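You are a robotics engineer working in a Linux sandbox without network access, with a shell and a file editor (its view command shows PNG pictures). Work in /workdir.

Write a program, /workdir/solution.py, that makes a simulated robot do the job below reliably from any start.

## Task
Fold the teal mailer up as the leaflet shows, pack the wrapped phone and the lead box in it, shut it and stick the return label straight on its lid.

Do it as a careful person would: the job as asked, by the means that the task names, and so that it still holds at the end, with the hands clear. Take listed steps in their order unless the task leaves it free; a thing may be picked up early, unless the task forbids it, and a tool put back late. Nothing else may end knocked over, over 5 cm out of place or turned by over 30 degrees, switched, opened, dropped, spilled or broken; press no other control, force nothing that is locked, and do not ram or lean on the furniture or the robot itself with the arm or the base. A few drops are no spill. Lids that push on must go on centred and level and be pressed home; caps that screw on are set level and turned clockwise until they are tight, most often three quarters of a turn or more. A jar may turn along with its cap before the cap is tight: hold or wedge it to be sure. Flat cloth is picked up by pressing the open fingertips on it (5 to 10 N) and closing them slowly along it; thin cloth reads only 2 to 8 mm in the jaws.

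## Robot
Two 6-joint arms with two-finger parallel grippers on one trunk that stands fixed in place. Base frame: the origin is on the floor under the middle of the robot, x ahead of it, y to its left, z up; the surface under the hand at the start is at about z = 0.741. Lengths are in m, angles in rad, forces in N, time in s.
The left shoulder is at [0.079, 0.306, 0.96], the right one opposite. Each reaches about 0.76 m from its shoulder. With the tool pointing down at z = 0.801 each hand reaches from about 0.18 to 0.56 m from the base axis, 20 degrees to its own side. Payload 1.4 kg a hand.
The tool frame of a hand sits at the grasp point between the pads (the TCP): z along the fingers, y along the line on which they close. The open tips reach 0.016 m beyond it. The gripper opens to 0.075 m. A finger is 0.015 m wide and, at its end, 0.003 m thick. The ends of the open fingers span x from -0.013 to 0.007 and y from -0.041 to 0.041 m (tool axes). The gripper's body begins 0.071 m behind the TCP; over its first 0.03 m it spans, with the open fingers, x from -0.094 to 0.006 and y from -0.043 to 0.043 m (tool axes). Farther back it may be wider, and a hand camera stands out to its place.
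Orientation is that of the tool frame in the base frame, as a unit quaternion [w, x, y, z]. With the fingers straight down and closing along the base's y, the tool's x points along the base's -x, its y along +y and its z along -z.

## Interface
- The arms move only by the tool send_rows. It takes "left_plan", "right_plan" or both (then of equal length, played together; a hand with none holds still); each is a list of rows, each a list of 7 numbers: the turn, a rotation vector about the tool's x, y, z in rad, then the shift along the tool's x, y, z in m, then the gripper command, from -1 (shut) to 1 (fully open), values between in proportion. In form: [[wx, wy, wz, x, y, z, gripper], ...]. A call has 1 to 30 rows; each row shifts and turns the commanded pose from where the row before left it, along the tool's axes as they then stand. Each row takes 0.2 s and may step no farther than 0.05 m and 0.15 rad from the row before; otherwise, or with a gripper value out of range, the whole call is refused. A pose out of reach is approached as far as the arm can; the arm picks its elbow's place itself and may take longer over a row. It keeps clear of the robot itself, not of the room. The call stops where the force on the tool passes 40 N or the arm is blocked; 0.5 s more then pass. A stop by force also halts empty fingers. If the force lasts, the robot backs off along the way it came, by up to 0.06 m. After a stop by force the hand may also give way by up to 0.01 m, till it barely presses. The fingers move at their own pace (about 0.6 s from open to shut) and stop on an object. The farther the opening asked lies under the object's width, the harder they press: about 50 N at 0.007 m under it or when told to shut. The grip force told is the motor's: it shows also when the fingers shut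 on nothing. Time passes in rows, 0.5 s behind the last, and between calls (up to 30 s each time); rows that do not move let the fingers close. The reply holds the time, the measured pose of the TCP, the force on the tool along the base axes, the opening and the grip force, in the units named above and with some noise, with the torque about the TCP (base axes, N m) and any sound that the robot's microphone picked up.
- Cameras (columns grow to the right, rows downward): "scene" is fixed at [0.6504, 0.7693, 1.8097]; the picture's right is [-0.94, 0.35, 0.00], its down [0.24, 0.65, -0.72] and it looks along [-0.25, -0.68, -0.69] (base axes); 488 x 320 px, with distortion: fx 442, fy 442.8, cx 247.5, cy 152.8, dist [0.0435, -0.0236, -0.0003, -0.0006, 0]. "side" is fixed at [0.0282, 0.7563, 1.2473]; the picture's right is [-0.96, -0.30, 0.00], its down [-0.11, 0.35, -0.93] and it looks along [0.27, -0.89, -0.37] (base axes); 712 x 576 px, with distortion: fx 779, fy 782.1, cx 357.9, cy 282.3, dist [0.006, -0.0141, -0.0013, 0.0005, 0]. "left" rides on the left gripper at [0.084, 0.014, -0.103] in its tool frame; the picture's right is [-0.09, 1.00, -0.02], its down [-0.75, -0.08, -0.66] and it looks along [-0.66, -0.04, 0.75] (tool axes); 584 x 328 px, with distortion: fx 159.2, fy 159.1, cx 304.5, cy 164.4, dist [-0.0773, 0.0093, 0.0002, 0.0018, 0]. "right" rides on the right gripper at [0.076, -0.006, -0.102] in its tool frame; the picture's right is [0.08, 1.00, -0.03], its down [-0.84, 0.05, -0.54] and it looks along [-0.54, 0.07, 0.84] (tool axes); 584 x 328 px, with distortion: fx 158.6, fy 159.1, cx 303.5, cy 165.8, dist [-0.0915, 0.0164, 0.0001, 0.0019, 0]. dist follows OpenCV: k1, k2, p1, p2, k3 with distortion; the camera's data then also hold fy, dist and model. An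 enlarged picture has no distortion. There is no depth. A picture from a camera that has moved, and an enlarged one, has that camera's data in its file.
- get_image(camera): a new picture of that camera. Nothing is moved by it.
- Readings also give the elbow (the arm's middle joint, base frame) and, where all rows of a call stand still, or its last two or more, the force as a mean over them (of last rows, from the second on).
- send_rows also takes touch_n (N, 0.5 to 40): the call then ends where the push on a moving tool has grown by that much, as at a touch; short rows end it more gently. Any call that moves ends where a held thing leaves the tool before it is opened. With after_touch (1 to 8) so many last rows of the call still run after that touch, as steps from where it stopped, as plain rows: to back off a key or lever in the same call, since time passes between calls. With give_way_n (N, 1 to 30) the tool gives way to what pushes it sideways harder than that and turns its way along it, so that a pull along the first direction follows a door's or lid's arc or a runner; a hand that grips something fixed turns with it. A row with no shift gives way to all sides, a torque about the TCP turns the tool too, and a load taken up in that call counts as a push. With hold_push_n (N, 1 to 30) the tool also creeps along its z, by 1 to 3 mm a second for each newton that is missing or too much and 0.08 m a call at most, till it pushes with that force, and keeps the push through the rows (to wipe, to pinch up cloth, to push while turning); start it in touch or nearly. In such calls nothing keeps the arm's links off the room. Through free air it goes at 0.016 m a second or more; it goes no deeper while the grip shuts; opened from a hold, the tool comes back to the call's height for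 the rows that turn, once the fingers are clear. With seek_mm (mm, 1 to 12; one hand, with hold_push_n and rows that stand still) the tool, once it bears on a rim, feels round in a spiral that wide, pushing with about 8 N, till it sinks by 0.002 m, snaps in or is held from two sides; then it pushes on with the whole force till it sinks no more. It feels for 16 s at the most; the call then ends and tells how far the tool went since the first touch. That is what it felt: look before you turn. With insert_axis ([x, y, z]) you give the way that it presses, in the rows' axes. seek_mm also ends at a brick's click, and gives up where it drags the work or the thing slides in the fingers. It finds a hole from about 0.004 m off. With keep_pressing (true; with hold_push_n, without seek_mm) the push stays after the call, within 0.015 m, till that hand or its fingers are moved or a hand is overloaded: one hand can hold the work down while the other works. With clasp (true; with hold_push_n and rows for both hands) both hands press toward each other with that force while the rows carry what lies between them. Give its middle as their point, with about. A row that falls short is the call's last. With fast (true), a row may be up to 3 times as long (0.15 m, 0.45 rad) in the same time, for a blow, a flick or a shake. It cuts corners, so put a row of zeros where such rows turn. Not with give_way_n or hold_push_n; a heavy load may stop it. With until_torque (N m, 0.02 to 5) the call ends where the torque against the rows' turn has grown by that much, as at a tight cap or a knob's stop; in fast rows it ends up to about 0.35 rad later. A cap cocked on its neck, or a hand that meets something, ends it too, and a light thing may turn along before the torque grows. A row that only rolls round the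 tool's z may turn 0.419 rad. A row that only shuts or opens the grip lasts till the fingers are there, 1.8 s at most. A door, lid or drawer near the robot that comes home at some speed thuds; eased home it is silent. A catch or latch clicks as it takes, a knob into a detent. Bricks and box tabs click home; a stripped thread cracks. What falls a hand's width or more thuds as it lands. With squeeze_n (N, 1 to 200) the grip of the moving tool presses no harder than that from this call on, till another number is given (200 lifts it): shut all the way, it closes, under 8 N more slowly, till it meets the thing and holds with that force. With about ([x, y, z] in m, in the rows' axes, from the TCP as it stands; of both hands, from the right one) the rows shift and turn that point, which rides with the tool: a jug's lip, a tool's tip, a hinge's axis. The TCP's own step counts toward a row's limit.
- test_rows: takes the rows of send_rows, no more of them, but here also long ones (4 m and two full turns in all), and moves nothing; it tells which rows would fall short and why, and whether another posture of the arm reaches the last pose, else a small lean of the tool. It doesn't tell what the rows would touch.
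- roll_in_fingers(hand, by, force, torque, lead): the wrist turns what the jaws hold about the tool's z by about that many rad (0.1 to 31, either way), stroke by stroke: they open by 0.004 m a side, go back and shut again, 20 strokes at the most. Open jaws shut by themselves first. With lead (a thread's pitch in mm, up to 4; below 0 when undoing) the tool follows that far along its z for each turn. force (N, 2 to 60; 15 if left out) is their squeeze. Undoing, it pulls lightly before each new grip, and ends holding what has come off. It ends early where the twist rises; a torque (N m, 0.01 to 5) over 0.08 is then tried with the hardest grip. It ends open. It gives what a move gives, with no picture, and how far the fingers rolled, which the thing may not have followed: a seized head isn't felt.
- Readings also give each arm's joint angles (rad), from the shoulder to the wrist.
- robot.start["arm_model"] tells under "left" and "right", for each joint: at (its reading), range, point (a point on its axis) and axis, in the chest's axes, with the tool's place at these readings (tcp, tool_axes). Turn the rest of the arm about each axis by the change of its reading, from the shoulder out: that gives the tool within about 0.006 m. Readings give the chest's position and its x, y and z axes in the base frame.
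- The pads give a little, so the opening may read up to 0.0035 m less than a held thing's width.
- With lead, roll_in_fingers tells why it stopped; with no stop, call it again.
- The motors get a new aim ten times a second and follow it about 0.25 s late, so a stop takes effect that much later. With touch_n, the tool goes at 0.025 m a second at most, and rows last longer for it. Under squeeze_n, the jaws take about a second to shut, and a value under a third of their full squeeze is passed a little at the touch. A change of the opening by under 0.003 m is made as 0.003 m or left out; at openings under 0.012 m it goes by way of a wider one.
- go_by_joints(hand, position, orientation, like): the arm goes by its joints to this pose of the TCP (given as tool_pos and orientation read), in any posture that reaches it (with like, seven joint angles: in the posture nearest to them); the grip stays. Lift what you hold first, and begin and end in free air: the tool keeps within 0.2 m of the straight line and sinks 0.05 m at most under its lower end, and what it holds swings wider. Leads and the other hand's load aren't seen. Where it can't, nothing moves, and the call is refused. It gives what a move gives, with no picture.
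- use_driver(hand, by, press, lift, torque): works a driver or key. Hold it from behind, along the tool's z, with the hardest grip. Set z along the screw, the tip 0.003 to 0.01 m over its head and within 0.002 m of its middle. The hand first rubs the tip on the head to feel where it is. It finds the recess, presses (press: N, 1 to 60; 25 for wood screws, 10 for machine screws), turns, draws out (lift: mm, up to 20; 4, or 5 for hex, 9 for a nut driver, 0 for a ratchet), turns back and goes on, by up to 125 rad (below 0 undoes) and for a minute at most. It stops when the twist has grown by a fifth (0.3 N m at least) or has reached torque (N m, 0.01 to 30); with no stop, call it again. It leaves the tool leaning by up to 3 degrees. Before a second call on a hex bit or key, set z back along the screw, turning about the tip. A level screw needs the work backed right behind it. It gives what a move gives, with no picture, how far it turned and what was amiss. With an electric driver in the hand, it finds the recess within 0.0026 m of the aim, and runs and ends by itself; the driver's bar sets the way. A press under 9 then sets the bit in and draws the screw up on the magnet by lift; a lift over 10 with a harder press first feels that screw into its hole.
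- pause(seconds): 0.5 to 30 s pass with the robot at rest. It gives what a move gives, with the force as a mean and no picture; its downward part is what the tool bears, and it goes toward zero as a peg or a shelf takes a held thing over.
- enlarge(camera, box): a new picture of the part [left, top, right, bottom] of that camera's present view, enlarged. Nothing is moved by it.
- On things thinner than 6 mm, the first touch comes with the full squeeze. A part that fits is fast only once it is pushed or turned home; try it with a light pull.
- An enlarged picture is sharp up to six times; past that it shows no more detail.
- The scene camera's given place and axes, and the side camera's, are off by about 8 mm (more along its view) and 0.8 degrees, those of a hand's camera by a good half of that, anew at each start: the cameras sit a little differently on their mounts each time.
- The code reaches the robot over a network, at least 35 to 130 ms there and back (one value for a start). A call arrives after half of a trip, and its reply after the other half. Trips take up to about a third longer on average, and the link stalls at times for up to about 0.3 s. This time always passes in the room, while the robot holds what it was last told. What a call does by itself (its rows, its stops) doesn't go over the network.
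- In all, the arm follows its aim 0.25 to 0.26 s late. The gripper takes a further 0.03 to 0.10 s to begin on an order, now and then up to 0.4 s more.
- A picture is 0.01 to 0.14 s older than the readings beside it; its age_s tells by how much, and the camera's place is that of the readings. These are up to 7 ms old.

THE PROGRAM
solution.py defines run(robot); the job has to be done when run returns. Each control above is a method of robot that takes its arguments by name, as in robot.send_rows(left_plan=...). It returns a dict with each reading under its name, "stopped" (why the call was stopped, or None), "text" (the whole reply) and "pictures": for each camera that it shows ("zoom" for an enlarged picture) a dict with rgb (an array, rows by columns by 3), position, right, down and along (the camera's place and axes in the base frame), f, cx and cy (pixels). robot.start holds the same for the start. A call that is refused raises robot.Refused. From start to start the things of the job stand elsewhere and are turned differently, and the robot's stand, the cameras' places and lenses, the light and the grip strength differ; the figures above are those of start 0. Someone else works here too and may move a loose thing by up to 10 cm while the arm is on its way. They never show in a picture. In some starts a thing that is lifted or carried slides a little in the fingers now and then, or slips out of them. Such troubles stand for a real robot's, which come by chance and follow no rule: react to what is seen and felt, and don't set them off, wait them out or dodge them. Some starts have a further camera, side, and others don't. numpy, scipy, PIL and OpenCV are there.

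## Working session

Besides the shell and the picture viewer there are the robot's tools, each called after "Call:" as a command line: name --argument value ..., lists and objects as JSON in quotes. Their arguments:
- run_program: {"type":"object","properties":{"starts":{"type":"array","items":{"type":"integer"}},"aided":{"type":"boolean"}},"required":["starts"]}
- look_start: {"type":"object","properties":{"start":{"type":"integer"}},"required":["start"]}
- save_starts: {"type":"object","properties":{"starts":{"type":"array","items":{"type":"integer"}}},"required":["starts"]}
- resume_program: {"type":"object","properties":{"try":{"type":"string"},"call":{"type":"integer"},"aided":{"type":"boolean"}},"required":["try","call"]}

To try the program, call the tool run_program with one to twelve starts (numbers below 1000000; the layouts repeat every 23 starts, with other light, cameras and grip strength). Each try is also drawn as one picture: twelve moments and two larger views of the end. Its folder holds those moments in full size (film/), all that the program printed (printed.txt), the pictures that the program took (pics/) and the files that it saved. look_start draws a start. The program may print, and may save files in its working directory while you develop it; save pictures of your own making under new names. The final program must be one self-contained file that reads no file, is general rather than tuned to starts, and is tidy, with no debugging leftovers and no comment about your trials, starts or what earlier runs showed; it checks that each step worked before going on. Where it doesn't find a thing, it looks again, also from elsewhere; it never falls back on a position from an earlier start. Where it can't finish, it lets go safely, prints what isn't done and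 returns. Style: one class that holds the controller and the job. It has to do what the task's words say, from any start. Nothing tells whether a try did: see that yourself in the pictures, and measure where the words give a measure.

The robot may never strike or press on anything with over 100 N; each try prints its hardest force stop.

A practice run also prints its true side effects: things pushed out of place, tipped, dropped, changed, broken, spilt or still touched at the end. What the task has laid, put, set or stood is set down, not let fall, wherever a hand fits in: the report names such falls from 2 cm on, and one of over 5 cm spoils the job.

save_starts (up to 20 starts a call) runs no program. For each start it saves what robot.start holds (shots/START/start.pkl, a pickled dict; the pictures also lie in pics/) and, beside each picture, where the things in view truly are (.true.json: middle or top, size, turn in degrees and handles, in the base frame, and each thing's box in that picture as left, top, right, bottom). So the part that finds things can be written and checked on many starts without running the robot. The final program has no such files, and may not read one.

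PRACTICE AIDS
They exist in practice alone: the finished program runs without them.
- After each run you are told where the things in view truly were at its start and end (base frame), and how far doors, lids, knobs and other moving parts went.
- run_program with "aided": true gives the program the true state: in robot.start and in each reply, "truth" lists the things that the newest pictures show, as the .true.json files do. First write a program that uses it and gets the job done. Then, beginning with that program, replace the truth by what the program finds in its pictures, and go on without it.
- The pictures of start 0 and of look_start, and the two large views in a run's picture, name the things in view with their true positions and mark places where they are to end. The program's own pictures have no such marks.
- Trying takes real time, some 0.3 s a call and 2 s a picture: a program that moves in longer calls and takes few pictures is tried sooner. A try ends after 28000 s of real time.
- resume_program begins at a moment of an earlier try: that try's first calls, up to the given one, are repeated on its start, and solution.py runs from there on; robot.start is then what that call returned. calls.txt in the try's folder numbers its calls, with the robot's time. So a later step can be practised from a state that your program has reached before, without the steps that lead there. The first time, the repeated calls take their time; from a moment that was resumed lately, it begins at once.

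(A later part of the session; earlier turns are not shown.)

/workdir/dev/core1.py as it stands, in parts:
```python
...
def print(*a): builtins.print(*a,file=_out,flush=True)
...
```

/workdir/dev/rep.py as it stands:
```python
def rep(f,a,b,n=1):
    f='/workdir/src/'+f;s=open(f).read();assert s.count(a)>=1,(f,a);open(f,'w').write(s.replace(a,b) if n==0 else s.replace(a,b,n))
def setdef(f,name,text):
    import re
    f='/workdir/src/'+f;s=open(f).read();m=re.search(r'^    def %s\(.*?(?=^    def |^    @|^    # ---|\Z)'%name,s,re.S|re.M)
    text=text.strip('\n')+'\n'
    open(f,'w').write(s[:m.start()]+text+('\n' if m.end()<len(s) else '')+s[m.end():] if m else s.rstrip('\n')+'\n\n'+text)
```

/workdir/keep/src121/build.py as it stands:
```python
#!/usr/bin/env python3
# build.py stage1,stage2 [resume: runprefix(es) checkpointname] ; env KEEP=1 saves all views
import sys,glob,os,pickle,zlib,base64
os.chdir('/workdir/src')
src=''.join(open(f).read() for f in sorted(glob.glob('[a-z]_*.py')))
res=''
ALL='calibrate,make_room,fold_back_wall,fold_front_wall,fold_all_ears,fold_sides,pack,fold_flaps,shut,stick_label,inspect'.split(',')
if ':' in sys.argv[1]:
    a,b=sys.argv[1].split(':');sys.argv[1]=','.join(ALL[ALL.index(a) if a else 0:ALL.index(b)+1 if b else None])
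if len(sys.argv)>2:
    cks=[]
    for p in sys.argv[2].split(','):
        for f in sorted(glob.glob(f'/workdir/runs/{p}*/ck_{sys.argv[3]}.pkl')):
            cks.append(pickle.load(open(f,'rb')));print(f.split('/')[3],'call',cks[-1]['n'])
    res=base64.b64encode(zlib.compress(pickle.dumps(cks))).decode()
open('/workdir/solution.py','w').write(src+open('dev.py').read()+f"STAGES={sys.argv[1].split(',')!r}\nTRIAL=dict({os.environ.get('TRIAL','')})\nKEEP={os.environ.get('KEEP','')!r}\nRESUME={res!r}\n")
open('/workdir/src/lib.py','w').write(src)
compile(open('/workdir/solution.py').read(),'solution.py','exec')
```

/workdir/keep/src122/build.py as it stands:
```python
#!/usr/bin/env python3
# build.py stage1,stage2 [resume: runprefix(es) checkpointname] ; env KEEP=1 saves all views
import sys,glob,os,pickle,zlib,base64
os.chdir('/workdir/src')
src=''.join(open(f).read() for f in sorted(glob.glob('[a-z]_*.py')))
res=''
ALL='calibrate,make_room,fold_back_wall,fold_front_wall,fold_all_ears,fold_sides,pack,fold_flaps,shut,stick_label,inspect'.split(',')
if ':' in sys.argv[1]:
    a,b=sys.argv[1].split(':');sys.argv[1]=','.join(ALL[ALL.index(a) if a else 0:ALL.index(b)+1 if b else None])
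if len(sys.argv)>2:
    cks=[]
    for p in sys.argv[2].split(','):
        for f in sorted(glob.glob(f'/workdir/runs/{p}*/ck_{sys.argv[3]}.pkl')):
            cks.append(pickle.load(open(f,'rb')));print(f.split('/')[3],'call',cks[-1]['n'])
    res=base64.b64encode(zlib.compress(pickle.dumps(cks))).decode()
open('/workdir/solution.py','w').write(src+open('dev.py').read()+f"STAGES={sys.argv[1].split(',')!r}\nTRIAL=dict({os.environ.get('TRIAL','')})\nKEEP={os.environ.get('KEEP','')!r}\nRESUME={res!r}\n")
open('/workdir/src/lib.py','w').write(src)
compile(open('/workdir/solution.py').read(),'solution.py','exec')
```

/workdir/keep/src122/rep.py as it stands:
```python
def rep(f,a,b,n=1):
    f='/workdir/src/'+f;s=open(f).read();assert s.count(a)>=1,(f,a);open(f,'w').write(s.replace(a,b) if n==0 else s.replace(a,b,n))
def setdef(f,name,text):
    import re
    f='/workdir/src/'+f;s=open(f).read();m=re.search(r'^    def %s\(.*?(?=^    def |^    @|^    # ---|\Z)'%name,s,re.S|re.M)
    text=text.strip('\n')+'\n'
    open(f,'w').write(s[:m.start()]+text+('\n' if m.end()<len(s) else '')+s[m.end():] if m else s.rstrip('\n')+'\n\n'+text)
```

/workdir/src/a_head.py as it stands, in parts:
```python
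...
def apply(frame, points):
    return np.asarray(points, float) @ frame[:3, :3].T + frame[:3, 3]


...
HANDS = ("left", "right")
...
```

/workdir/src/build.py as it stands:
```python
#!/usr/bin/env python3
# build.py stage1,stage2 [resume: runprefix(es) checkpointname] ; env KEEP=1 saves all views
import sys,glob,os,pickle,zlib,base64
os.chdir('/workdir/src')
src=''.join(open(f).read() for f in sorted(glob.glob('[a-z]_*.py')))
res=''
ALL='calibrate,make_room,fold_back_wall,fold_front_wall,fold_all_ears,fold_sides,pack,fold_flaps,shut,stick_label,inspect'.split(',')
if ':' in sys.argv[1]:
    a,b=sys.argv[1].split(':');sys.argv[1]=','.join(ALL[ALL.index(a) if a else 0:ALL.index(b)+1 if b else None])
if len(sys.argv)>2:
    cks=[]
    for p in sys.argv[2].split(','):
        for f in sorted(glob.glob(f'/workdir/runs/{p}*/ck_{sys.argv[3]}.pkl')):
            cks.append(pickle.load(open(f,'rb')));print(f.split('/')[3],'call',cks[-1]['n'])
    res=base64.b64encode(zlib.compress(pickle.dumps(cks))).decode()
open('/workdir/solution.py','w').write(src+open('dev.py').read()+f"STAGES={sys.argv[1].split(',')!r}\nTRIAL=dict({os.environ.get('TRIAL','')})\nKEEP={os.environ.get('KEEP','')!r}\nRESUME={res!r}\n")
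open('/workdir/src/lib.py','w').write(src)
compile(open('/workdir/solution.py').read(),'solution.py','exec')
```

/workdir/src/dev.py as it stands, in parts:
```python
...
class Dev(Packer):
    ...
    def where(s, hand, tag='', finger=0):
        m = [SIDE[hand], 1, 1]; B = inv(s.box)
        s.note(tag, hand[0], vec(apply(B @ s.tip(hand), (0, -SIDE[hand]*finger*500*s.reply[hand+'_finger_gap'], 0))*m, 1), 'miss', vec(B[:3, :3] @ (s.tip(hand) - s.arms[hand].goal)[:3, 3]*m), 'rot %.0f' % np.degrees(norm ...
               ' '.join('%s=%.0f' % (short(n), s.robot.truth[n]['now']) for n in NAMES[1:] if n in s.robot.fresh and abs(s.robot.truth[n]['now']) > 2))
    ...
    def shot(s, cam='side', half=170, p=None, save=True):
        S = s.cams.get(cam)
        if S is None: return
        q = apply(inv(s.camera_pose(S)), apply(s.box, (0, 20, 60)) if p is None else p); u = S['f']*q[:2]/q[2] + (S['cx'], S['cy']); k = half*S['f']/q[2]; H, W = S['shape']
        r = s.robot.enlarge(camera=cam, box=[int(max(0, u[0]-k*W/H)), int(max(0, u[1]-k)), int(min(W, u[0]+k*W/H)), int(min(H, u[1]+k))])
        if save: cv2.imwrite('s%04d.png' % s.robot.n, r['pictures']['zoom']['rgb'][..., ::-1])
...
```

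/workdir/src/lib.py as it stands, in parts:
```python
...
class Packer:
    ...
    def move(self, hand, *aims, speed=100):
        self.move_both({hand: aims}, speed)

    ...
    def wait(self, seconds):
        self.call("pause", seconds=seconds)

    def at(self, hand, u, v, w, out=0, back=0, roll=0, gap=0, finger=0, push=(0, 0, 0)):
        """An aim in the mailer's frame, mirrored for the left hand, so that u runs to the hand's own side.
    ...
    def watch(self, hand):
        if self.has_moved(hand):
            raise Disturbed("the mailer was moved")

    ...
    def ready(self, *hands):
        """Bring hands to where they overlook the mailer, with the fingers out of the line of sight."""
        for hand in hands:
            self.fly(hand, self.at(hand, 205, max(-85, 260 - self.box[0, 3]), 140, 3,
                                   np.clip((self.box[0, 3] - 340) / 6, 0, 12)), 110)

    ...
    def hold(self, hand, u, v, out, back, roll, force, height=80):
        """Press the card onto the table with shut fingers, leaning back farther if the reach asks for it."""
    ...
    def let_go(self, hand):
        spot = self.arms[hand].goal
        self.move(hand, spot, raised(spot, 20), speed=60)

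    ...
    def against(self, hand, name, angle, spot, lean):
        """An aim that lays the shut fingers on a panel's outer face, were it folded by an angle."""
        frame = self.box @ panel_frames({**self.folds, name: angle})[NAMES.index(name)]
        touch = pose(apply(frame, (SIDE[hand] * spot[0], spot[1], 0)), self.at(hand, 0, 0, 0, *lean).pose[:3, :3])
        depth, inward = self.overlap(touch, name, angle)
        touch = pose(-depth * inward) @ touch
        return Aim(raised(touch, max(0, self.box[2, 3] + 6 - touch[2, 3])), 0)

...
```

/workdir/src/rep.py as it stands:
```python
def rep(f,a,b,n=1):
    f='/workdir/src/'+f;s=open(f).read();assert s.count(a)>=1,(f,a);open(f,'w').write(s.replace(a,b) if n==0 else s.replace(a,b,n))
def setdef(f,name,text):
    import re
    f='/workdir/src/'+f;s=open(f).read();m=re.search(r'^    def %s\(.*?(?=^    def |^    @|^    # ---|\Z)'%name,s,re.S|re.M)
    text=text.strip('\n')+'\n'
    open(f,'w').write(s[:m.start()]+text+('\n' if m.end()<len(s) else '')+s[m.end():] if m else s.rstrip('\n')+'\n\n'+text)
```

```bash
cd /workdir/src; cat >> x_exp.py <<'E'

    def film_crease(self):
        hand = "left"

        def finger(angle):
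            v, out = np.interp(angle, (85, 160), (103, 110)), np.interp(angle, (70, 130), (70, 60))
            return self.against(hand, "back wall", angle, (68, v), (out, -3, 0))
        def S(tag):
            self.shot('side', 190, apply(self.box,(0,-30,70)));self.shot('scene',190, apply(self.box,(0,-30,70)));self.where(hand,tag);self.where('right')
        self.folds['back wall']=67
        self.hold("right", -22, -92, 5, 38, 90, 12, 50)
        self.watch(hand)
        way_in = [self.at(hand, *point)
                  for point in ((180, 60, 80, 40, 10), (165, 108, 42, 60, 10), (70, 105, 30, 62, 5))]
        self.move(hand, *way_in)
        self.move(hand, self.at(hand, 70, 88, 50, 68, 0), speed=50)
        self.move(hand, *[finger(angle) for angle in np.linspace(85, 160, 7)], speed=50)
        push = self.box[:3, :3] @ (0, -0.55 * 11, -11)
        self.move(hand, finger(160)._replace(push=push))
        self.wait(3);S('pressed')
        for a in (160,135,110,85,70):
            self.move(hand, finger(a), speed=70);S('a%d'%a)
        self.move(hand, *way_in[::-1]);S('out')
        self.let_go("right");S('letgo')
        self.ready(*HANDS);S('ready')
E
./build.py film_crease 126_start249 fail
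```

```text
126_start249 call 350
```

Call:
resume_program --try "126_start249" --call 350 --aided true

```text
start 249: the program ran to its end; ended at 617 s after 38 calls; force stops 0; side effects: none; picture: runs/127_start249/film.png
truly, at the start (base frame, m): teal mailer middle [0.451, -0.035, 0.749], turned -102.0 degrees; wrapped phone middle [0.607, 0.134, 0.757], turned -123.0 degrees; teal mailer inside top [0.455, -0.035, 0.75], turned -102.0 degrees; lead box middle [0.342, 0.175, 0.757], turned -96.0 degrees; return label middle [0.564, -0.318, 0.823], turned -109.0 degrees; teal mailer left front ear middle [0.392, 0.093, 0.749], turned to -0.0 degrees (shut 90.0, open 0.0); teal mailer front wall middle [0.368, -0.017, 0.749], turned to 0.0 degrees (shut 90.0, open 0.0); teal mailer right front ear middle [0.346, -0.128, 0.749], turned to -0.0 degrees (shut 90.0, open 0.0); teal mailer left outer wall middle [0.475, 0.083, 0.749], turned to -0.0 degrees (shut 90.0, open 0.0); teal mailer left wall top middle [0.482, 0.113, 0.749], turned to -0.0 degrees (shut 90.0, open 0.0); teal mailer left inner wall middle [0.488, 0.144, 0.749], turned to -0.0 degrees (shut 90.0, open 0.0); teal mailer right wall top middle [0.42, -0.183, 0.749], turned to -0.0 degrees (shut 90.0, open 0.0); teal mailer right inner wall middle [0.413, -0.213, 0.749], turned to -0.0 degrees (shut 90.0, open 0.0); teal mailer right outer wall middle [0.426, -0.152, 0.749], turned to -0.0 degrees (shut 90.0, open 0.0); teal mailer left back ear middle [0.556, 0.059, 0.749], turned to -0.0 degrees (shut 90.0, open 0.0); teal mailer right back ear middle [0.509, -0.162, 0.749], turned to 0.0 degrees (shut 90.0, open 0.0)
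truly, at the end (base frame, m): teal mailer middle [0.439, 0.074, 0.749], turned -93.0 degrees; wrapped phone middle [0.478, 0.401, 0.756], turned -90.0 degrees; teal mailer inside top [0.443, 0.074, 0.75], turned -93.0 degrees; lead box middle [0.383, 0.398, 0.757], turned -90.0 degrees; return label middle [0.564, -0.318, 0.823], turned -109.0 degrees; teal mailer left lid wing middle [0.495, 0.175, 0.863], turned to 15.6 degrees (shut 90.0, open 0.0); teal mailer left front ear middle [0.362, 0.192, 0.749], turned to 0.2 degrees (shut 90.0, open 0.0); teal mailer left inner wall middle [0.45, 0.256, 0.75], turned to -0.0 degrees (shut 90.0, open 0.0); teal mailer right inner wall middle [0.428, -0.107, 0.749], turned to -0.0 degrees (shut 90.0, open 0.0); teal mailer right lid wing middle [0.488, -0.033, 0.863], turned to 0.2 degrees (shut 90.0, open 0.0); teal mailer right front ear middle [0.349, -0.033, 0.749], turned to 0.0 degrees (shut 90.0, open 0.0); teal mailer left wall top middle [0.448, 0.225, 0.749], turned to 0.1 degrees (shut 90.0, open 0.0); teal mailer right wall top middle [0.43, -0.077, 0.749], turned to 0.1 degrees (shut 90.0, open 0.0); teal mailer left outer wall middle [0.446, 0.194, 0.749], turned to 0.5 degrees (shut 90.0, open 0.0); teal mailer right outer wall middle [0.432, -0.045, 0.749], turned to 0.0 degrees (shut 90.0, open 0.0); teal mailer left back ear middle [0.506, 0.183, 0.776], turned to -11.2 degrees (shut 90.0, open 0.0)
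truly, parts that move: teal mailer left front ear turns from 90 (shut) to 0 (open) degrees: -0 at the start, -0 to 0.2 on the way, 0.2 at the end; teal mailer front wall turns from 90 (shut) to 0 (open) degrees: 0 at the start, 0 to 1.8 on the way, -0 at the end; teal mailer right front ear turns from 90 (shut) to 0 (open) degrees: -0 at the start, -0 to -0 on the way, 0 at the end; teal mailer left outer wall turns from 90 (shut) to 0 (open) degrees: -0 at the start, -0 to 0.6 on the way, 0.5 at the end; teal mailer left wall top turns from 90 (shut) to 0 (open) degrees: -0 at the start, -0 to 0.1 on the way, 0.1 at the end; teal mailer left inner wall turns from 90 (shut) to 0 (open) degrees: -0 at the start, -0 to -0 on the way, -0 at the end; teal mailer right wall top turns from 90 (shut) to 0 (open) degrees: -0 at the start, -0 to 0.1 on the way, 0.1 at the end; teal mailer right inner wall turns from 90 (shut) to 0 (open) degrees: -0 at the start, -0 to -0 on the way, -0 at the end
```

```bash
cd /workdir; cut -c1-170 runs/127_start249/out.txt; ls runs/127_start249 | grep '^s0' | tr '\n' ' '; dev/M 127 4 400 $(ls runs/127_start249 | grep '^s0' | sed 's/s0//;s/.png//' | head -12)
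```

```text
[353 t580 c1] look 257 0.69 [428.  81.] -93.4 err [-0.  2.] 0.6 tilt 0 bw=67(67)
[353 t580 c1] watch 2
[360 t594 c1] pressed l (67.1,9.7,23.5) miss (-1,4,4) rot 2 F (-1,8,13) gap 0.0 bw=151 l=-3 lbe=-28 lW=16
[360 t594 c1]  r (-21.8,-95.9,0.7) miss (0,-4,-1) rot 1 F (1,-1,13) gap 0.0 bw=151 l=-3 lbe=-28 lW=16
[363 t596 c1] a160 l (66.3,11.3,28.8) miss (-2,6,10) rot 3 F (-2,-0,3) gap 0.0 bw=151 l=-2 lbe=-27 lW=16
[363 t596 c1]  r (-21.7,-95.7,0.9) miss (0,-4,-1) rot 0 F (0,-1,13) gap 0.0 bw=151 l=-2 lbe=-27 lW=16
[366 t598 c1] a135 l (67.5,25.5,45.9) miss (-0,2,5) rot 1 F (-1,-3,2) gap 0.0 bw=128 lbe=-13 lW=16
[366 t598 c1]  r (-21.7,-95.7,0.9) miss (0,-4,-1) rot 0 F (1,-1,14) gap 0.0 bw=128 lbe=-13 lW=16
[369 t599 c1] a110 l (69.0,47.2,50.6) miss (1,1,2) rot 1 F (-2,-6,1) gap 0.0 bw=106 lbe=-13 lW=16
[369 t599 c1]  r (-21.7,-95.7,0.9) miss (0,-4,-1) rot 0 F (2,-1,12) gap 0.0 bw=106 lbe=-13 lW=16
[372 t600 c1] a85 l (70.0,67.9,49.1) miss (2,1,3) rot 1 F (-3,-7,2) gap 0.0 bw=90 lbe=-12 lW=16
[372 t600 c1]  r (-21.7,-95.7,0.9) miss (0,-4,-1) rot 0 F (-0,-0,14) gap 0.0 bw=90 lbe=-12 lW=16
[375 t602 c1] a70 l (69.9,81.6,43.1) miss (2,0,2) rot 2 F (-2,-1,1) gap 0.0 bw=90 lbe=-12 lW=16
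[375 t602 c1]  r (-21.7,-95.7,0.9) miss (0,-4,-1) rot 0 F (1,-1,12) gap 0.0 bw=90 lbe=-12 lW=16
[378 t605 c1] out l (177.3,57.4,77.0) miss (-3,-3,-3) rot 1 F (2,5,-1) gap 0.0 bw=90 lbe=-11 lW=16
[378 t605 c1]  r (-21.7,-95.7,0.9) miss (0,-4,-1) rot 0 F (-1,-1,14) gap 0.0 bw=90 lbe=-11 lW=16
[381 t607 c1] letgo l (177.3,57.4,77.0) miss (-3,-3,-3) rot 1 F (2,4,-0) gap 0.0 bw=90 lbe=-11 lW=16
[381 t607 c1]  r (-20.3,-92.8,19.4) miss (2,-1,-3) rot 1 F (1,-0,-3) gap 0.0 bw=90 lbe=-11 lW=16
[387 t616 c1] ready l (204.1,-86.4,143.1) miss (-1,-1,3) rot 1 F (-0,2,0) gap 0.0 lbe=-11 lW=16
[387 t616 c1]  r (205.8,-84.8,141.5) miss (1,0,1) rot 1 F (-2,2,1) gap 0.0 lbe=-11 lW=16
[388 t618 c1] == checkpoint film_crease call 388
s0359.png s0360.png s0362.png s0363.png s0365.png s0366.png s0368.png s0369.png s0371.png s0372.png s0374.png s0375.png s0377.png s0378.png s0380.png s0381.png s0386.png s0387.png 
```

View /workdir/view/a.png

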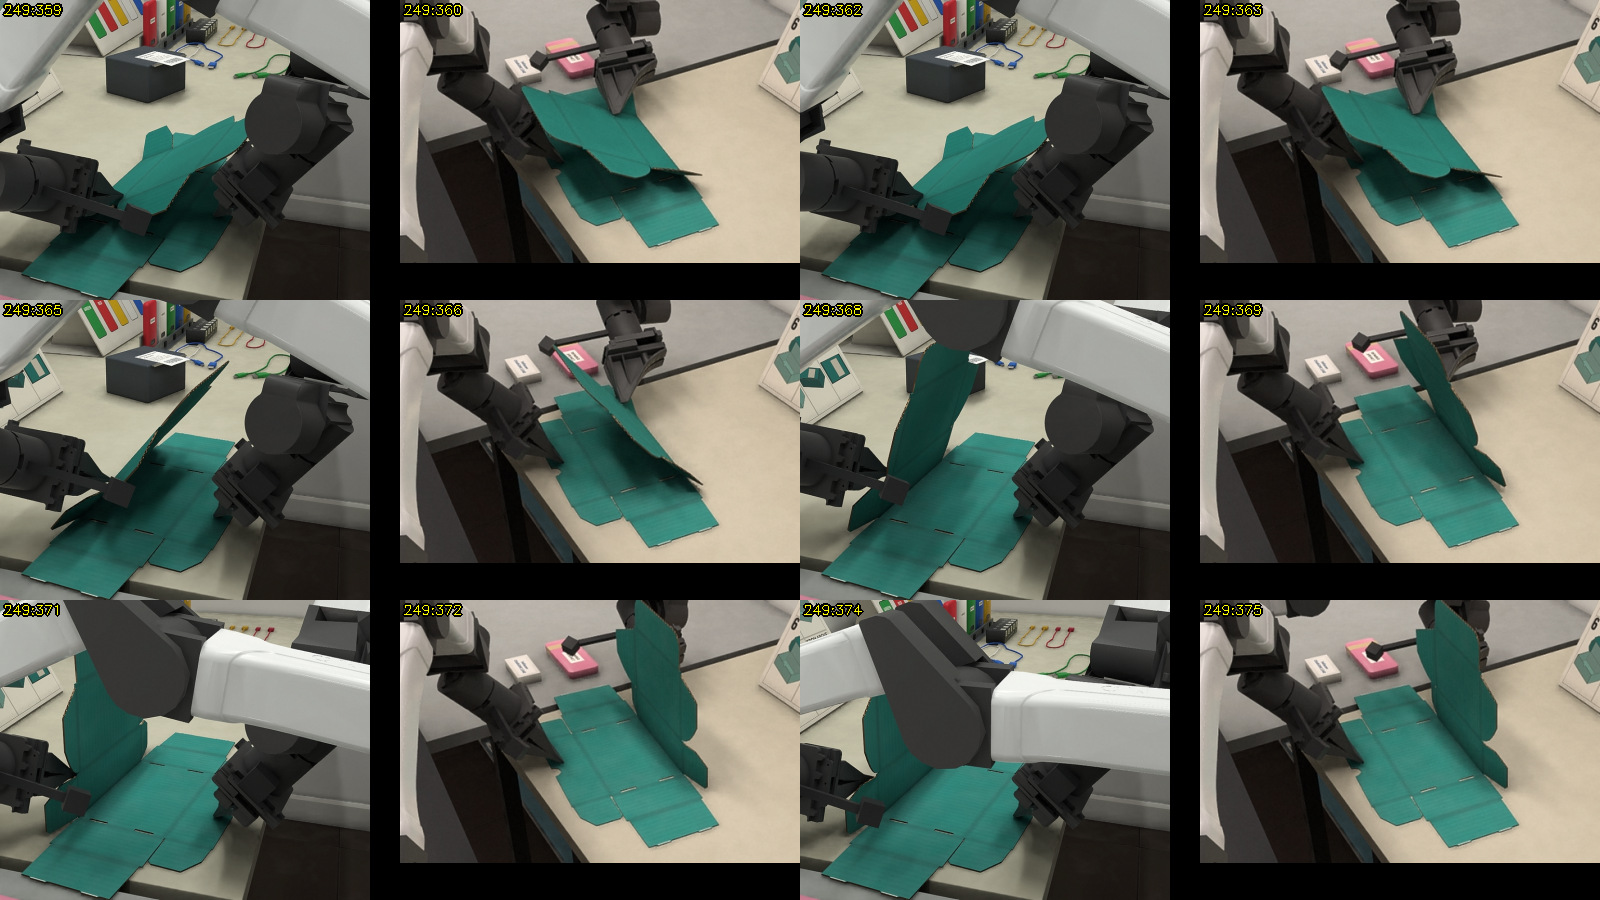

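```bash
cd /workdir/src; python3 - <<'E'
from rep import *
rep('x_exp.py','''        self.wait(3);S('pressed')
        for a in (160,135,110,85,70):
            self.move(hand, finger(a), speed=70);S('a%d'%a)
''','''        self.wait(3);self.shot()
        self.move(hand, *map(finger,(160,135,110,85,70)), speed=70);S('back')
''')
E
./build.py film_crease,film_crease 126_start249 fail
```

```text
126_start249 call 350
```

Call:
resume_program --try "126_start249" --call 350 --aided true

```text
start 249: the program ran to its end; ended at 653 s after 50 calls; force stops 0; side effects: none; picture: runs/128_start249/film.png
truly, at the start (base frame, m): teal mailer middle [0.451, -0.035, 0.749], turned -102.0 degrees; wrapped phone middle [0.607, 0.134, 0.757], turned -123.0 degrees; teal mailer inside top [0.455, -0.035, 0.75], turned -102.0 degrees; lead box middle [0.342, 0.175, 0.757], turned -96.0 degrees; return label middle [0.564, -0.318, 0.823], turned -109.0 degrees; teal mailer left front ear middle [0.392, 0.093, 0.749], turned to -0.0 degrees (shut 90.0, open 0.0); teal mailer front wall middle [0.368, -0.017, 0.749], turned to 0.0 degrees (shut 90.0, open 0.0); teal mailer right front ear middle [0.346, -0.128, 0.749], turned to -0.0 degrees (shut 90.0, open 0.0); teal mailer left outer wall middle [0.475, 0.083, 0.749], turned to -0.0 degrees (shut 90.0, open 0.0); teal mailer left wall top middle [0.482, 0.113, 0.749], turned to -0.0 degrees (shut 90.0, open 0.0); teal mailer left inner wall middle [0.488, 0.144, 0.749], turned to -0.0 degrees (shut 90.0, open 0.0); teal mailer right wall top middle [0.42, -0.183, 0.749], turned to -0.0 degrees (shut 90.0, open 0.0); teal mailer right inner wall middle [0.413, -0.213, 0.749], turned to -0.0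 degrees (shut 90.0, open 0.0); teal mailer right outer wall middle [0.426, -0.152, 0.749], turned to -0.0 degrees (shut 90.0, open 0.0); teal mailer left back ear middle [0.556, 0.059, 0.749], turned to -0.0 degrees (shut 90.0, open 0.0); teal mailer right back ear middle [0.509, -0.162, 0.749], turned to 0.0 degrees (shut 90.0, open 0.0)
truly, at the end (base frame, m): teal mailer middle [0.439, 0.074, 0.749], turned -93.0 degrees; wrapped phone middle [0.478, 0.401, 0.756], turned -90.0 degrees; teal mailer inside top [0.443, 0.074, 0.75], turned -93.0 degrees; lead box middle [0.383, 0.398, 0.757], turned -90.0 degrees; return label middle [0.564, -0.318, 0.823], turned -109.0 degrees; teal mailer left lid wing middle [0.494, 0.175, 0.863], turned to 15.6 degrees (shut 90.0, open 0.0); teal mailer left front ear middle [0.362, 0.192, 0.749], turned to 0.2 degrees (shut 90.0, open 0.0); teal mailer left inner wall middle [0.449, 0.256, 0.75], turned to -0.0 degrees (shut 90.0, open 0.0); teal mailer right inner wall middle [0.428, -0.107, 0.749], turned to -0.0 degrees (shut 90.0, open 0.0); teal mailer right lid wing middle [0.488, -0.033, 0.863], turned to 0.2 degrees (shut 90.0, open 0.0); teal mailer right front ear middle [0.349, -0.033, 0.749], turned to 0.0 degrees (shut 90.0, open 0.0); teal mailer left wall top middle [0.448, 0.225, 0.749], turned to 0.1 degrees (shut 90.0, open 0.0); teal mailer right wall top middle [0.43, -0.077, 0.749], turned to 0.1 degrees (shut 90.0, open 0.0); teal mailer left outer wall middle [0.446, 0.194, 0.749], turned to 0.6 degrees (shut 90.0, open 0.0); teal mailer right outer wall middle [0.431, -0.045, 0.749], turned to 0.0 degrees (shut 90.0, open 0.0); teal mailer left back ear middle [0.506, 0.183, 0.776], turned to -10.7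 degrees (shut 90.0, open 0.0)
truly, parts that move: teal mailer left front ear turns from 90 (shut) to 0 (open) degrees: -0 at the start, -0 to 0.2 on the way, 0.2 at the end; teal mailer front wall turns from 90 (shut) to 0 (open) degrees: 0 at the start, 0 to 0 on the way, -0 at the end; teal mailer right front ear turns from 90 (shut) to 0 (open) degrees: -0 at the start, -0 to -0 on the way, 0 at the end; teal mailer left outer wall turns from 90 (shut) to 0 (open) degrees: -0 at the start, -0 to 0.6 on the way, 0.6 at the end; teal mailer left wall top turns from 90 (shut) to 0 (open) degrees: -0 at the start, -0 to 0.1 on the way, 0.1 at the end; teal mailer left inner wall turns from 90 (shut) to 0 (open) degrees: -0 at the start, -0 to -0 on the way, -0 at the end; teal mailer right wall top turns from 90 (shut) to 0 (open) degrees: -0 at the start, -0 to 0.1 on the way, 0.1 at the end; teal mailer right inner wall turns from 90 (shut) to 0 (open) degrees: -0 at the start, -0 to -0 on the way, -0 at the end
```

```bash
cd /workdir; grep -v "\]  r" runs/128_start249/out.txt | cut -c1-170
```

```text
[353 t580 c1] look 262 0.71 [428.  81.] -93.4 err [-0.  2.] 0.6 tilt 0 bw=67(67)
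[353 t580 c1] watch 2
[362 t598 c1] back l (69.1,81.5,44.3) miss (1,0,3) rot 2 F (-2,-5,2) gap 0.0 bw=90 lbe=-13 lW=16
[365 t601 c1] out l (178.4,56.3,77.0) miss (-2,-4,-3) rot 1 F (2,5,-1) gap 0.0 bw=90 lbe=-13 lW=16
[368 t603 c1] letgo l (179.0,57.3,76.5) miss (-1,-3,-3) rot 1 F (2,3,-1) gap 0.0 bw=90 lbe=-13 lW=16
[374 t612 c1] ready l (202.9,-87.3,142.9) miss (-2,-2,3) rot 1 F (1,2,0) gap 0.0 lbe=-13 lW=16
[375 t614 c1] == checkpoint film_crease call 375
[378 t620 c1] look 257 0.69 [427.  80.] -93.4 err [-1.  2.] -0.4 tilt 0 bw=90(90)
[378 t620 c1] watch 1
[387 t638 c1] back l (69.0,82.3,45.0) miss (1,1,4) rot 2 F (-0,0,1) gap 0.0 bw=90 lbe=-13 lW=16
[390 t641 c1] out l (178.3,55.9,78.4) miss (-2,-4,-2) rot 1 F (2,5,-1) gap 0.0 bw=90 lbe=-11 lW=16
[393 t643 c2] letgo l (179.1,56.2,77.8) miss (-1,-4,-2) rot 1 F (2,5,-2) gap 0.0 bw=90 lbe=-11 lW=16
[399 t652 c2] ready l (204.0,-85.8,143.3) miss (-1,-1,3) rot 1 F (1,2,0) gap 0.0 lbe=-11 lW=16
[400 t653 c2] == checkpoint film_crease call 400
```

```bash
cd /workdir; sed -n 338,350p runs/126_start249/calls.txt; cat > dev/peek.py <<'E'
import cv2
def run(robot):
    out=open('out.txt','w');T={}
    for k,c in enumerate(('side','scene')):
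        try: r=robot.get_image(camera=c)
        except Exception: continue
        cv2.imwrite('s%04d.png'%k,r['pictures'][c]['rgb'][...,::-1])
        for t in r.get('truth',[]):
            if 'now' in t and abs(t['now'])>2: T[t['name'][12:]]=t['now']
    print(T,file=out)
E
cp dev/peek.py solution.py
```

```text
338 551.1 s send_rows
339 554.7 s pause
340 554.7 s enlarge
341 558.1 s send_rows
342 561.6 s send_rows
343 563.4 s send_rows
344 564.4 s send_rows
345 566.7 s send_rows
346 568.1 s send_rows
347 572.1 s send_rows
348 572.2 s enlarge
349 572.2 s enlarge
350 573.8 s pause
```

Call:
resume_program --try "126_start249" --call 341 --aided true

```text
start 249: the program ran to its end; ended at 558 s after 2 calls; force stops 0; side effects: mailer front is still touched; mailer left back ear is still touched; picture: runs/129_start249/film.png
truly, at the start (base frame, m): teal mailer middle [0.451, -0.035, 0.749], turned -102.0 degrees; wrapped phone middle [0.607, 0.134, 0.757], turned -123.0 degrees; teal mailer inside top [0.455, -0.035, 0.75], turned -102.0 degrees; lead box middle [0.342, 0.175, 0.757], turned -96.0 degrees; return label middle [0.564, -0.318, 0.823], turned -109.0 degrees; teal mailer left front ear middle [0.392, 0.093, 0.749], turned to -0.0 degrees (shut 90.0, open 0.0); teal mailer front wall middle [0.368, -0.017, 0.749], turned to 0.0 degrees (shut 90.0, open 0.0); teal mailer right front ear middle [0.346, -0.128, 0.749], turned to -0.0 degrees (shut 90.0, open 0.0); teal mailer left outer wall middle [0.475, 0.083, 0.749], turned to -0.0 degrees (shut 90.0, open 0.0); teal mailer left wall top middle [0.482, 0.113, 0.749], turned to -0.0 degrees (shut 90.0, open 0.0); teal mailer left inner wall middle [0.488, 0.144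, 0.749], turned to -0.0 degrees (shut 90.0, open 0.0); teal mailer right wall top middle [0.42, -0.183, 0.749], turned to -0.0 degrees (shut 90.0, open 0.0); teal mailer right inner wall middle [0.413, -0.213, 0.749], turned to -0.0 degrees (shut 90.0, open 0.0); teal mailer right outer wall middle [0.426, -0.152, 0.749], turned to -0.0 degrees (shut 90.0, open 0.0); teal mailer left back ear middle [0.556, 0.059, 0.749], turned to -0.0 degrees (shut 90.0, open 0.0); teal mailer right back ear middle [0.509, -0.162, 0.749], turned to 0.0 degrees (shut 90.0, open 0.0)
truly, at the end (base frame, m): teal mailer middle [0.439, 0.076, 0.749], turned -94.0 degrees; wrapped phone middle [0.478, 0.401, 0.756], turned -90.0 degrees; teal mailer inside top [0.443, 0.075, 0.75], turned -94.0 degrees; lead box middle [0.383, 0.398, 0.757], turned -90.0 degrees; return label middle [0.564, -0.318, 0.823], turned -109.0 degrees; teal mailer front wall middle [0.354, 0.081, 0.749], turned to -0.0 degrees (shut 90.0, open 0.0); teal mailer left back ear middle [0.511, 0.184, 0.775], turned to -11.9 degrees (shut 90.0, open 0.0); teal mailer left lid wing middle [0.512, 0.175, 0.863], turned to 15.6 degrees (shut 90.0, open 0.0); teal mailer back wall middle [0.499, 0.072, 0.778], turned to 82.0 degrees (shut 90.0, open 0.0); teal mailer left front ear middle [0.363, 0.194, 0.749], turned to 0.2 degrees (shut 90.0, open 0.0); teal mailer lid middle [0.511, 0.071, 0.861], turned to 0.0 degrees (shut 90.0, open 0.0); teal mailer left outer wall middle [0.446, 0.195, 0.749], turned to 0.5 degrees (shut 90.0, open 0.0); teal mailer left wall top middle [0.448, 0.227, 0.749], turned to 0.1 degrees (shut 90.0, open 0.0); teal mailer left inner wall middle [0.45, 0.257, 0.75], turned to -0.0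 degrees (shut 90.0, open 0.0); teal mailer right front ear middle [0.349, -0.032, 0.749], turned to 0.0 degrees (shut 90.0, open 0.0); teal mailer tuck flap middle [0.522, 0.07, 0.94], turned to -1.3 degrees (shut 90.0, open 0.0)
truly, parts that move: teal mailer left front ear turns from 90 (shut) to 0 (open) degrees: -0 at the start, -0 to 0.2 on the way, 0.2 at the end; teal mailer front wall turns from 90 (shut) to 0 (open) degrees: 0 at the start, 0 to 1.8 on the way, -0 at the end; teal mailer right front ear turns from 90 (shut) to 0 (open) degrees: -0 at the start, -0 to -0 on the way, 0 at the end; teal mailer left outer wall turns from 90 (shut) to 0 (open) degrees: -0 at the start, -0 to 0.5 on the way, 0.5 at the end; teal mailer left wall top turns from 90 (shut) to 0 (open) degrees: -0 at the start, -0 to 0.1 on the way, 0.1 at the end; teal mailer left inner wall turns from 90 (shut) to 0 (open) degrees: -0 at the start, -0 to -0 on the way, -0 at the end; teal mailer right wall top turns from 90 (shut) to 0 (open) degrees: -0 at the start, -0 to 0.1 on the way, 0.1 at the end; teal mailer right inner wall turns from 90 (shut) to 0 (open) degrees: -0 at the start, -0 to -0 on the way, -0 at the end
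```

```bash
cd /workdir; cat runs/129_start249/out.txt; dev/M 129 2 640 0 1
```

```text
{'left back ear': -12.0, 'left lid wing': 15.6, 'back wall': 81.9}
```

View /workdir/view/a.png

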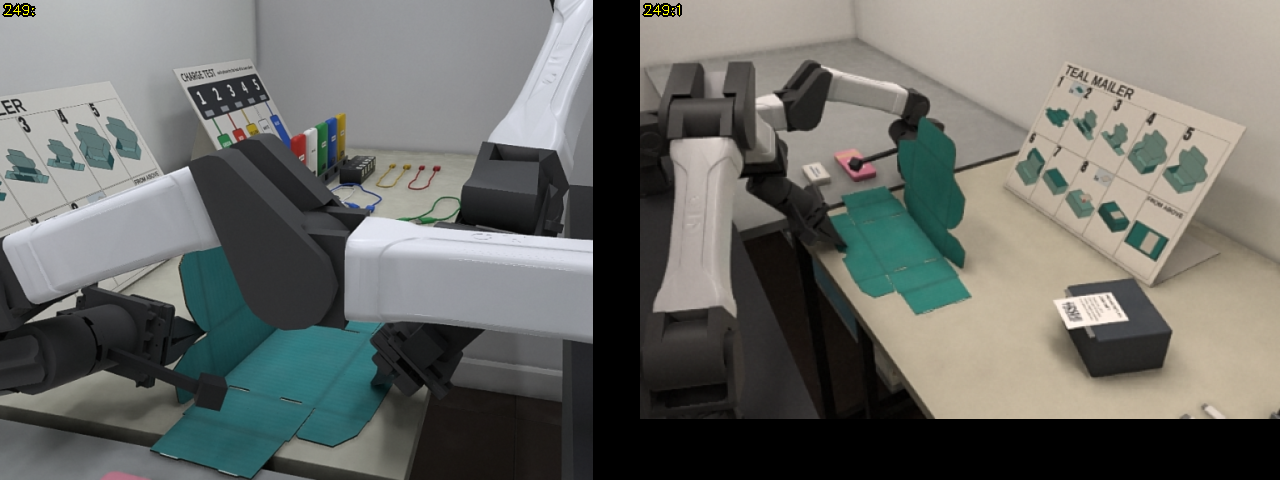

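```bash
cd /workdir; cat > solution.py <<'E'
import cv2
def run(robot):
    r=robot.enlarge(camera='side',box=[110,310,290,500]);cv2.imwrite('s0000.png',r['pictures']['zoom']['rgb'][...,::-1])
    r=robot.enlarge(camera='left',box=[120,0,480,328]);cv2.imwrite('s0001.png',r['pictures']['zoom']['rgb'][::-1,::-1,::-1])
    print(robot.start['left_ft_force'],robot.start['left_finger_gap'],robot.start['left_tool_pos'],file=open('out.txt','w'))
E
```

```text
(no output)
```

Call:
resume_program --try "126_start249" --call 341

```text
start 249: the program ran to its end; ended at 558 s after 2 calls; force stops 0; side effects: mailer front is still touched; mailer left back ear is still touched; picture: runs/130_start249/film.png
truly, at the start (base frame, m): teal mailer middle [0.451, -0.035, 0.749], turned -102.0 degrees; wrapped phone middle [0.607, 0.134, 0.757], turned -123.0 degrees; teal mailer inside top [0.455, -0.035, 0.75], turned -102.0 degrees; lead box middle [0.342, 0.175, 0.757], turned -96.0 degrees; return label middle [0.564, -0.318, 0.823], turned -109.0 degrees; teal mailer left front ear middle [0.392, 0.093, 0.749], turned to -0.0 degrees (shut 90.0, open 0.0); teal mailer front wall middle [0.368, -0.017, 0.749], turned to 0.0 degrees (shut 90.0, open 0.0); teal mailer right front ear middle [0.346, -0.128, 0.749], turned to -0.0 degrees (shut 90.0, open 0.0); teal mailer left outer wall middle [0.475, 0.083, 0.749], turned to -0.0 degrees (shut 90.0, open 0.0); teal mailer left wall top middle [0.482, 0.113, 0.749], turned to -0.0 degrees (shut 90.0, open 0.0); teal mailer left inner wall middle [0.488, 0.144, 0.749], turned to -0.0 degrees (shut 90.0, open 0.0); teal mailer right wall top middle [0.42, -0.183, 0.749], turned to -0.0 degrees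 (shut 90.0, open 0.0); teal mailer right inner wall middle [0.413, -0.213, 0.749], turned to -0.0 degrees (shut 90.0, open 0.0); teal mailer right outer wall middle [0.426, -0.152, 0.749], turned to -0.0 degrees (shut 90.0, open 0.0); teal mailer left back ear middle [0.556, 0.059, 0.749], turned to -0.0 degrees (shut 90.0, open 0.0); teal mailer right back ear middle [0.509, -0.162, 0.749], turned to 0.0 degrees (shut 90.0, open 0.0)
truly, at the end (base frame, m): teal mailer middle [0.439, 0.076, 0.749], turned -94.0 degrees; wrapped phone middle [0.478, 0.401, 0.756], turned -90.0 degrees; teal mailer inside top [0.443, 0.075, 0.75], turned -94.0 degrees; lead box middle [0.383, 0.398, 0.757], turned -90.0 degrees; return label middle [0.564, -0.318, 0.823], turned -109.0 degrees; teal mailer front wall middle [0.354, 0.081, 0.749], turned to -0.0 degrees (shut 90.0, open 0.0); teal mailer left back ear middle [0.511, 0.184, 0.775], turned to -12.0 degrees (shut 90.0, open 0.0); teal mailer left lid wing middle [0.512, 0.175, 0.863], turned to 15.6 degrees (shut 90.0, open 0.0); teal mailer back wall middle [0.499, 0.072, 0.778], turned to 81.9 degrees (shut 90.0, open 0.0); teal mailer left front ear middle [0.363, 0.194, 0.749], turned to 0.2 degrees (shut 90.0, open 0.0); teal mailer lid middle [0.511, 0.071, 0.861], turned to 0.0 degrees (shut 90.0, open 0.0); teal mailer left outer wall middle [0.446, 0.195, 0.749], turned to 0.5 degrees (shut 90.0, open 0.0); teal mailer left wall top middle [0.448, 0.227, 0.749], turned to 0.1 degrees (shut 90.0, open 0.0); teal mailer left inner wall middle [0.45, 0.257, 0.75], turned to -0.0 degrees (shut 90.0, open 0.0); teal mailer right front ear middle [0.349, -0.032, 0.749], turned to 0.0 degrees (shut 90.0, open 0.0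); teal mailer tuck flap middle [0.522, 0.07, 0.94], turned to -1.3 degrees (shut 90.0, open 0.0)
truly, parts that move: teal mailer left front ear turns from 90 (shut) to 0 (open) degrees: -0 at the start, -0 to 0.2 on the way, 0.2 at the end; teal mailer front wall turns from 90 (shut) to 0 (open) degrees: 0 at the start, 0 to 0 on the way, -0 at the end; teal mailer right front ear turns from 90 (shut) to 0 (open) degrees: -0 at the start, -0 to -0 on the way, 0 at the end; teal mailer left outer wall turns from 90 (shut) to 0 (open) degrees: -0 at the start, -0 to 0.5 on the way, 0.5 at the end; teal mailer left wall top turns from 90 (shut) to 0 (open) degrees: -0 at the start, -0 to 0.1 on the way, 0.1 at the end; teal mailer left inner wall turns from 90 (shut) to 0 (open) degrees: -0 at the start, -0 to -0 on the way, -0 at the end; teal mailer right wall top turns from 90 (shut) to 0 (open) degrees: -0 at the start, -0 to -0 on the way, -0 at the end; teal mailer right inner wall turns from 90 (shut) to 0 (open) degrees: -0 at the start, -0 to -0 on the way, -0 at the end
```

```bash
cd /workdir; cat runs/130_start249/out.txt; dev/M 130 2 700 0 1; python3 -c "
import cv2,numpy as np
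i=cv2.imread('/workdir/view/a.png');cv2.imwrite('/workdir/view/a.png',np.uint8(255*(i/255)**.6))"
```

```text
[-4.2, -2.4, 3.7] 0.0 [0.5232, 0.1603, 0.8155]
```

View /workdir/view/a.png

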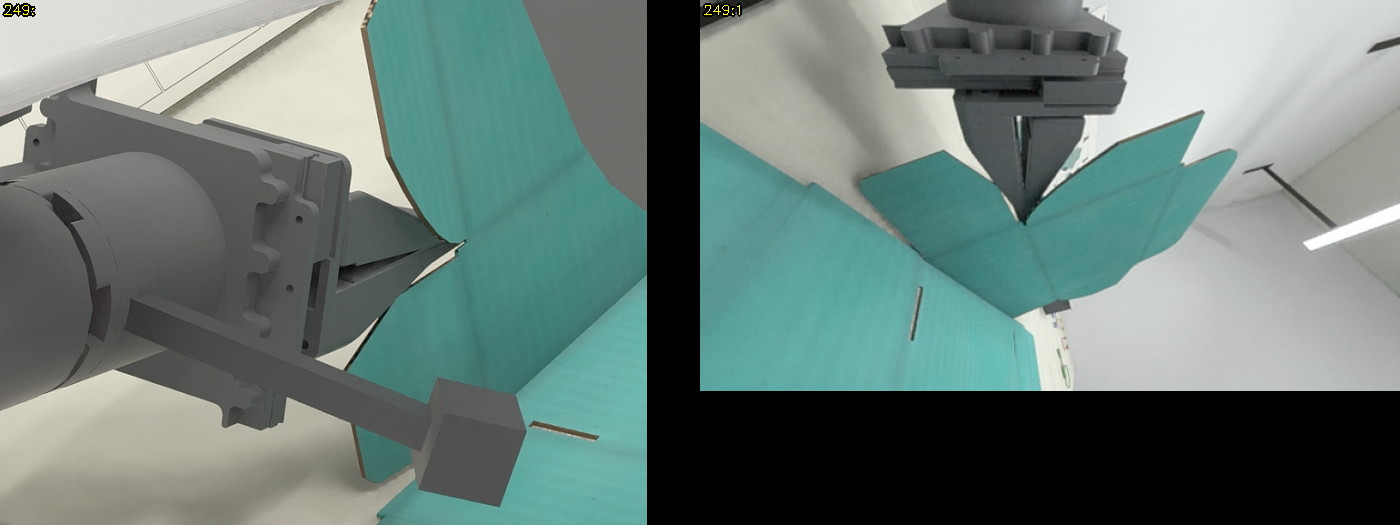

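```bash
cd /workdir; sed -n 70,120p runs/126_start236/out.txt | cut -c1-210; grep -c click runs/126_start236/out.txt; sed -n 120,180p runs/126_start236/out.txt | grep '!!'
```

```text
[380 t621 c22] look 278 0.65 [441.  67.] -90.0 err [0. 1.] 0.0 tilt 0 fw=82(83) bw=82(82)
[389 t635 c22]  (2,1,0) yaw -0 tilt 0 low=90 lwt=11 liw=9
[389 t635 c22] raised l (81.0,-8.4,93.4) miss (3,-1,-4) rot 1 F (1,3,-2) gap 23.9 
[393 t644 c22] look 276 0.64 [443.  66.] -90.5 err [1. 1.] -0.5 tilt 0 fw=82(83) bw=82(83) low=46
[402 t654 c22] set 10.0 r (89.7,4.7,9.0) miss (1,-2,-1) rot 0 F (-3,3,-1) gap 19.6 fw=83 bw=82 rfe=85 rbe=86
[406 t661 c22] held r (88.2,0.4,1.3) miss (-1,-6,-4) rot 1 F (-2,-0,12) gap 1.6 fw=87 bw=86 rfe=88 rbe=88
[407 t661 c22] look 275 0.64 [442.  68.] -90.0 err [1. 1.] -0.0 tilt 0 fw=86(87) bw=85(86)
[415 t670 c22] set 10.5 r (88.3,7.0,10.4) miss (-1,-0,-0) rot 0 F (-3,4,-2) gap 19.7 fw=83 bw=84 rfe=85 rbe=86
[419 t677 c22] held r (89.0,0.3,1.4) miss (0,-7,-4) rot 2 F (0,-2,13) gap 1.6 fw=87 bw=88 rfe=88 rbe=88
[420 t677 c23] look 269 0.63 [441.  69.] -89.9 err [0. 1.] 0.1 tilt 0 fw=86(87) bw=87(88)
[426 t687 c23]  (1,-0,0) yaw -0 tilt 0 low=90 lwt=48 liw=14
[426 t687 c23] b55 l (53.6,-6.2,83.2) miss (-1,2,1) rot 1 F (0,3,-0) gap 50.9 
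[431 t690 c23]  (2,-0,0) yaw -0 tilt 0 low=90 lwt=56 liw=12
[431 t690 c23] j30 l (72.4,-2.0,69.6) miss (-0,6,4) rot 2 F (0,-1,6) gap 30.0 
[436 t692 c23]  (2,1,0) yaw -0 tilt 0 low=90 lwt=104 liw=8
[436 t692 c23] j18 l (82.4,-0.3,57.8) miss (-0,8,4) rot 2 F (1,-2,9) gap 14.1 
[441 t695 c23]  (2,1,0) yaw -0 tilt 0 fw=87 low=90 lwt=89
[441 t695 c23] bent l (43.6,-8.4,59.5) miss (-3,-0,0) rot 0 F (-0,2,-0) gap 53.5 
[442 t698 c23] hold r (91.5,0.3,0.5) miss (1,-7,-5) rot 2 F (0,-2,13) gap 1.6 fw=87 lfe=90 lbe=90 low=90 lwt=103 liw=54 rfe=88 rbe=88
  !! call 443 t700 ['left_plan'] STOP stopped in row 4 (left hand): the held thing left the tool
  !! call 447 t706 ['left_plan']  heard: click, click
[451 t706 c23]  (2,1,0) yaw -0 tilt 0 fw=87 low=90 lwt=89 liw=92
[451 t706 c23] down l (89.6,-9.5,7.8) miss (-1,-8,-10) rot 1 F (-2,0,10) gap 6.5 
[465 t723 c23] look 536 0.64 [443.  67.] -90.2 err [2. 1.] -0.2 tilt 0 fw=85 bw=87
[467 t726 c24] look 283 0.66 [442.  67.] -90.3 err [1. 1.] -0.3 tilt 0 fw=85(87) bw=87(88)
[467 t726 c24] watch 0
[469 t729 c24] look 248 0.58 [442.  67.] -90.4 err [1. 1.] -0.4 tilt 0 fw=85(87) bw=87(88)
[469 t729 c24] watch 0
[477 t737 c24] set 9.0 l (89.3,6.8,8.9) miss (0,1,-0) rot 0 F (1,0,-2) gap 19.9 fw=87 bw=88 lfe=90 lbe=90 low=90 lwt=89 liw=92 rfe=85
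[481 t744 c24] held l (88.8,4.2,7.5) miss (-0,-2,2) rot 1 F (1,-2,12) gap 6.0 fw=87 bw=88 lfe=90 lbe=90 low=90 lwt=89 liw=92 rfe=85
[482 t744 c24] look 256 0.60 [442.  69.] -90.3 err [1. 1.] -0.3 tilt 0 fw=85(87) bw=87(88)
[491 t757 c24]  (1,1,0) yaw 0 tilt 0 row=90 rwt=12 riw=11
[491 t757 c24] raised r (81.1,-7.4,90.5) miss (3,0,-6) rot 1 F (3,-2,2) gap 23.9 
[495 t766 c25] look 238 0.56 [445.  69.] -90.8 err [2. 1.] 0.2 tilt 0 fw=85(87) bw=87(88) row=45
[501 t776 c25]  (1,-2,0) yaw -0 tilt 0 row=90 rwt=52 riw=14
[501 t776 c25] b55 r (56.8,-8.6,78.4) miss (3,-1,-4) rot 1 F (4,-2,1) gap 51.0 
[506 t779 c25]  (0,-2,0) yaw 1 tilt 0 row=90 rwt=59 riw=11
[506 t779 c25] j30 r (72.7,-6.3,66.2) miss (-0,2,-0) rot 1 F (0,1,5) gap 30.1 
[511 t781 c25]  (-1,-1,0) yaw 1 tilt 0 row=90 rwt=102 riw=6
[511 t781 c25] j18 r (81.5,-6.6,55.6) miss (-1,1,1) rot 1 F (1,2,8) gap 14.1 
[516 t784 c25]  (-1,-1,0) yaw 1 tilt 0 fw=87 row=90 rwt=90
[516 t784 c25] bent r (43.1,-7.7,58.5) miss (-4,0,-1) rot 1 F (2,-2,0) gap 53.5 
[517 t787 c25] hold l (90.6,5.1,7.3) miss (2,3,2) rot 1 F (0,-4,14) gap 6.0 fw=87 lfe=90 lbe=90 low=90 lwt=89 liw=92 rfe=89 rbe=89 row=89 rwt=101 riw=59
  !! call 518 t788 ['right_plan'] STOP stopped in row 4 (right hand): the held thing left the tool
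[526 t794 c25]  (0,-0,0) yaw 1 tilt 0 fw=87 row=90 rwt=88 riw=92
[526 t794 c25] down r (90.2,-13.4,6.5) miss (-1,-11,-11) rot 3 F (-2,-1,11) gap 6.5 
[534 t800 c25]  (0,-0,0) yaw 1 tilt 0 fw=88 row=90 rwt=88 riw=92
[534 t800 c25] down r (90.2,-15.1,3.5) miss (-1,-13,-14) rot 3 F (-5,1,14) gap 6.0 
[542 t807 c25]  (0,-0,0) yaw 1 tilt 0 fw=88 row=90 rwt=88 riw=92
[542 t807 c25] down r (90.6,-19.8,-1.2) miss (-0,-18,-19) rot 4 F (-2,-1,24) gap 5.8 
[556 t825 c27] look 447 0.54 [447.  70.] -89.5 err [2. 1.] 0.5 tilt 0 fw=85 bw=87 rwt=80(88) riw=100(92)
1
```

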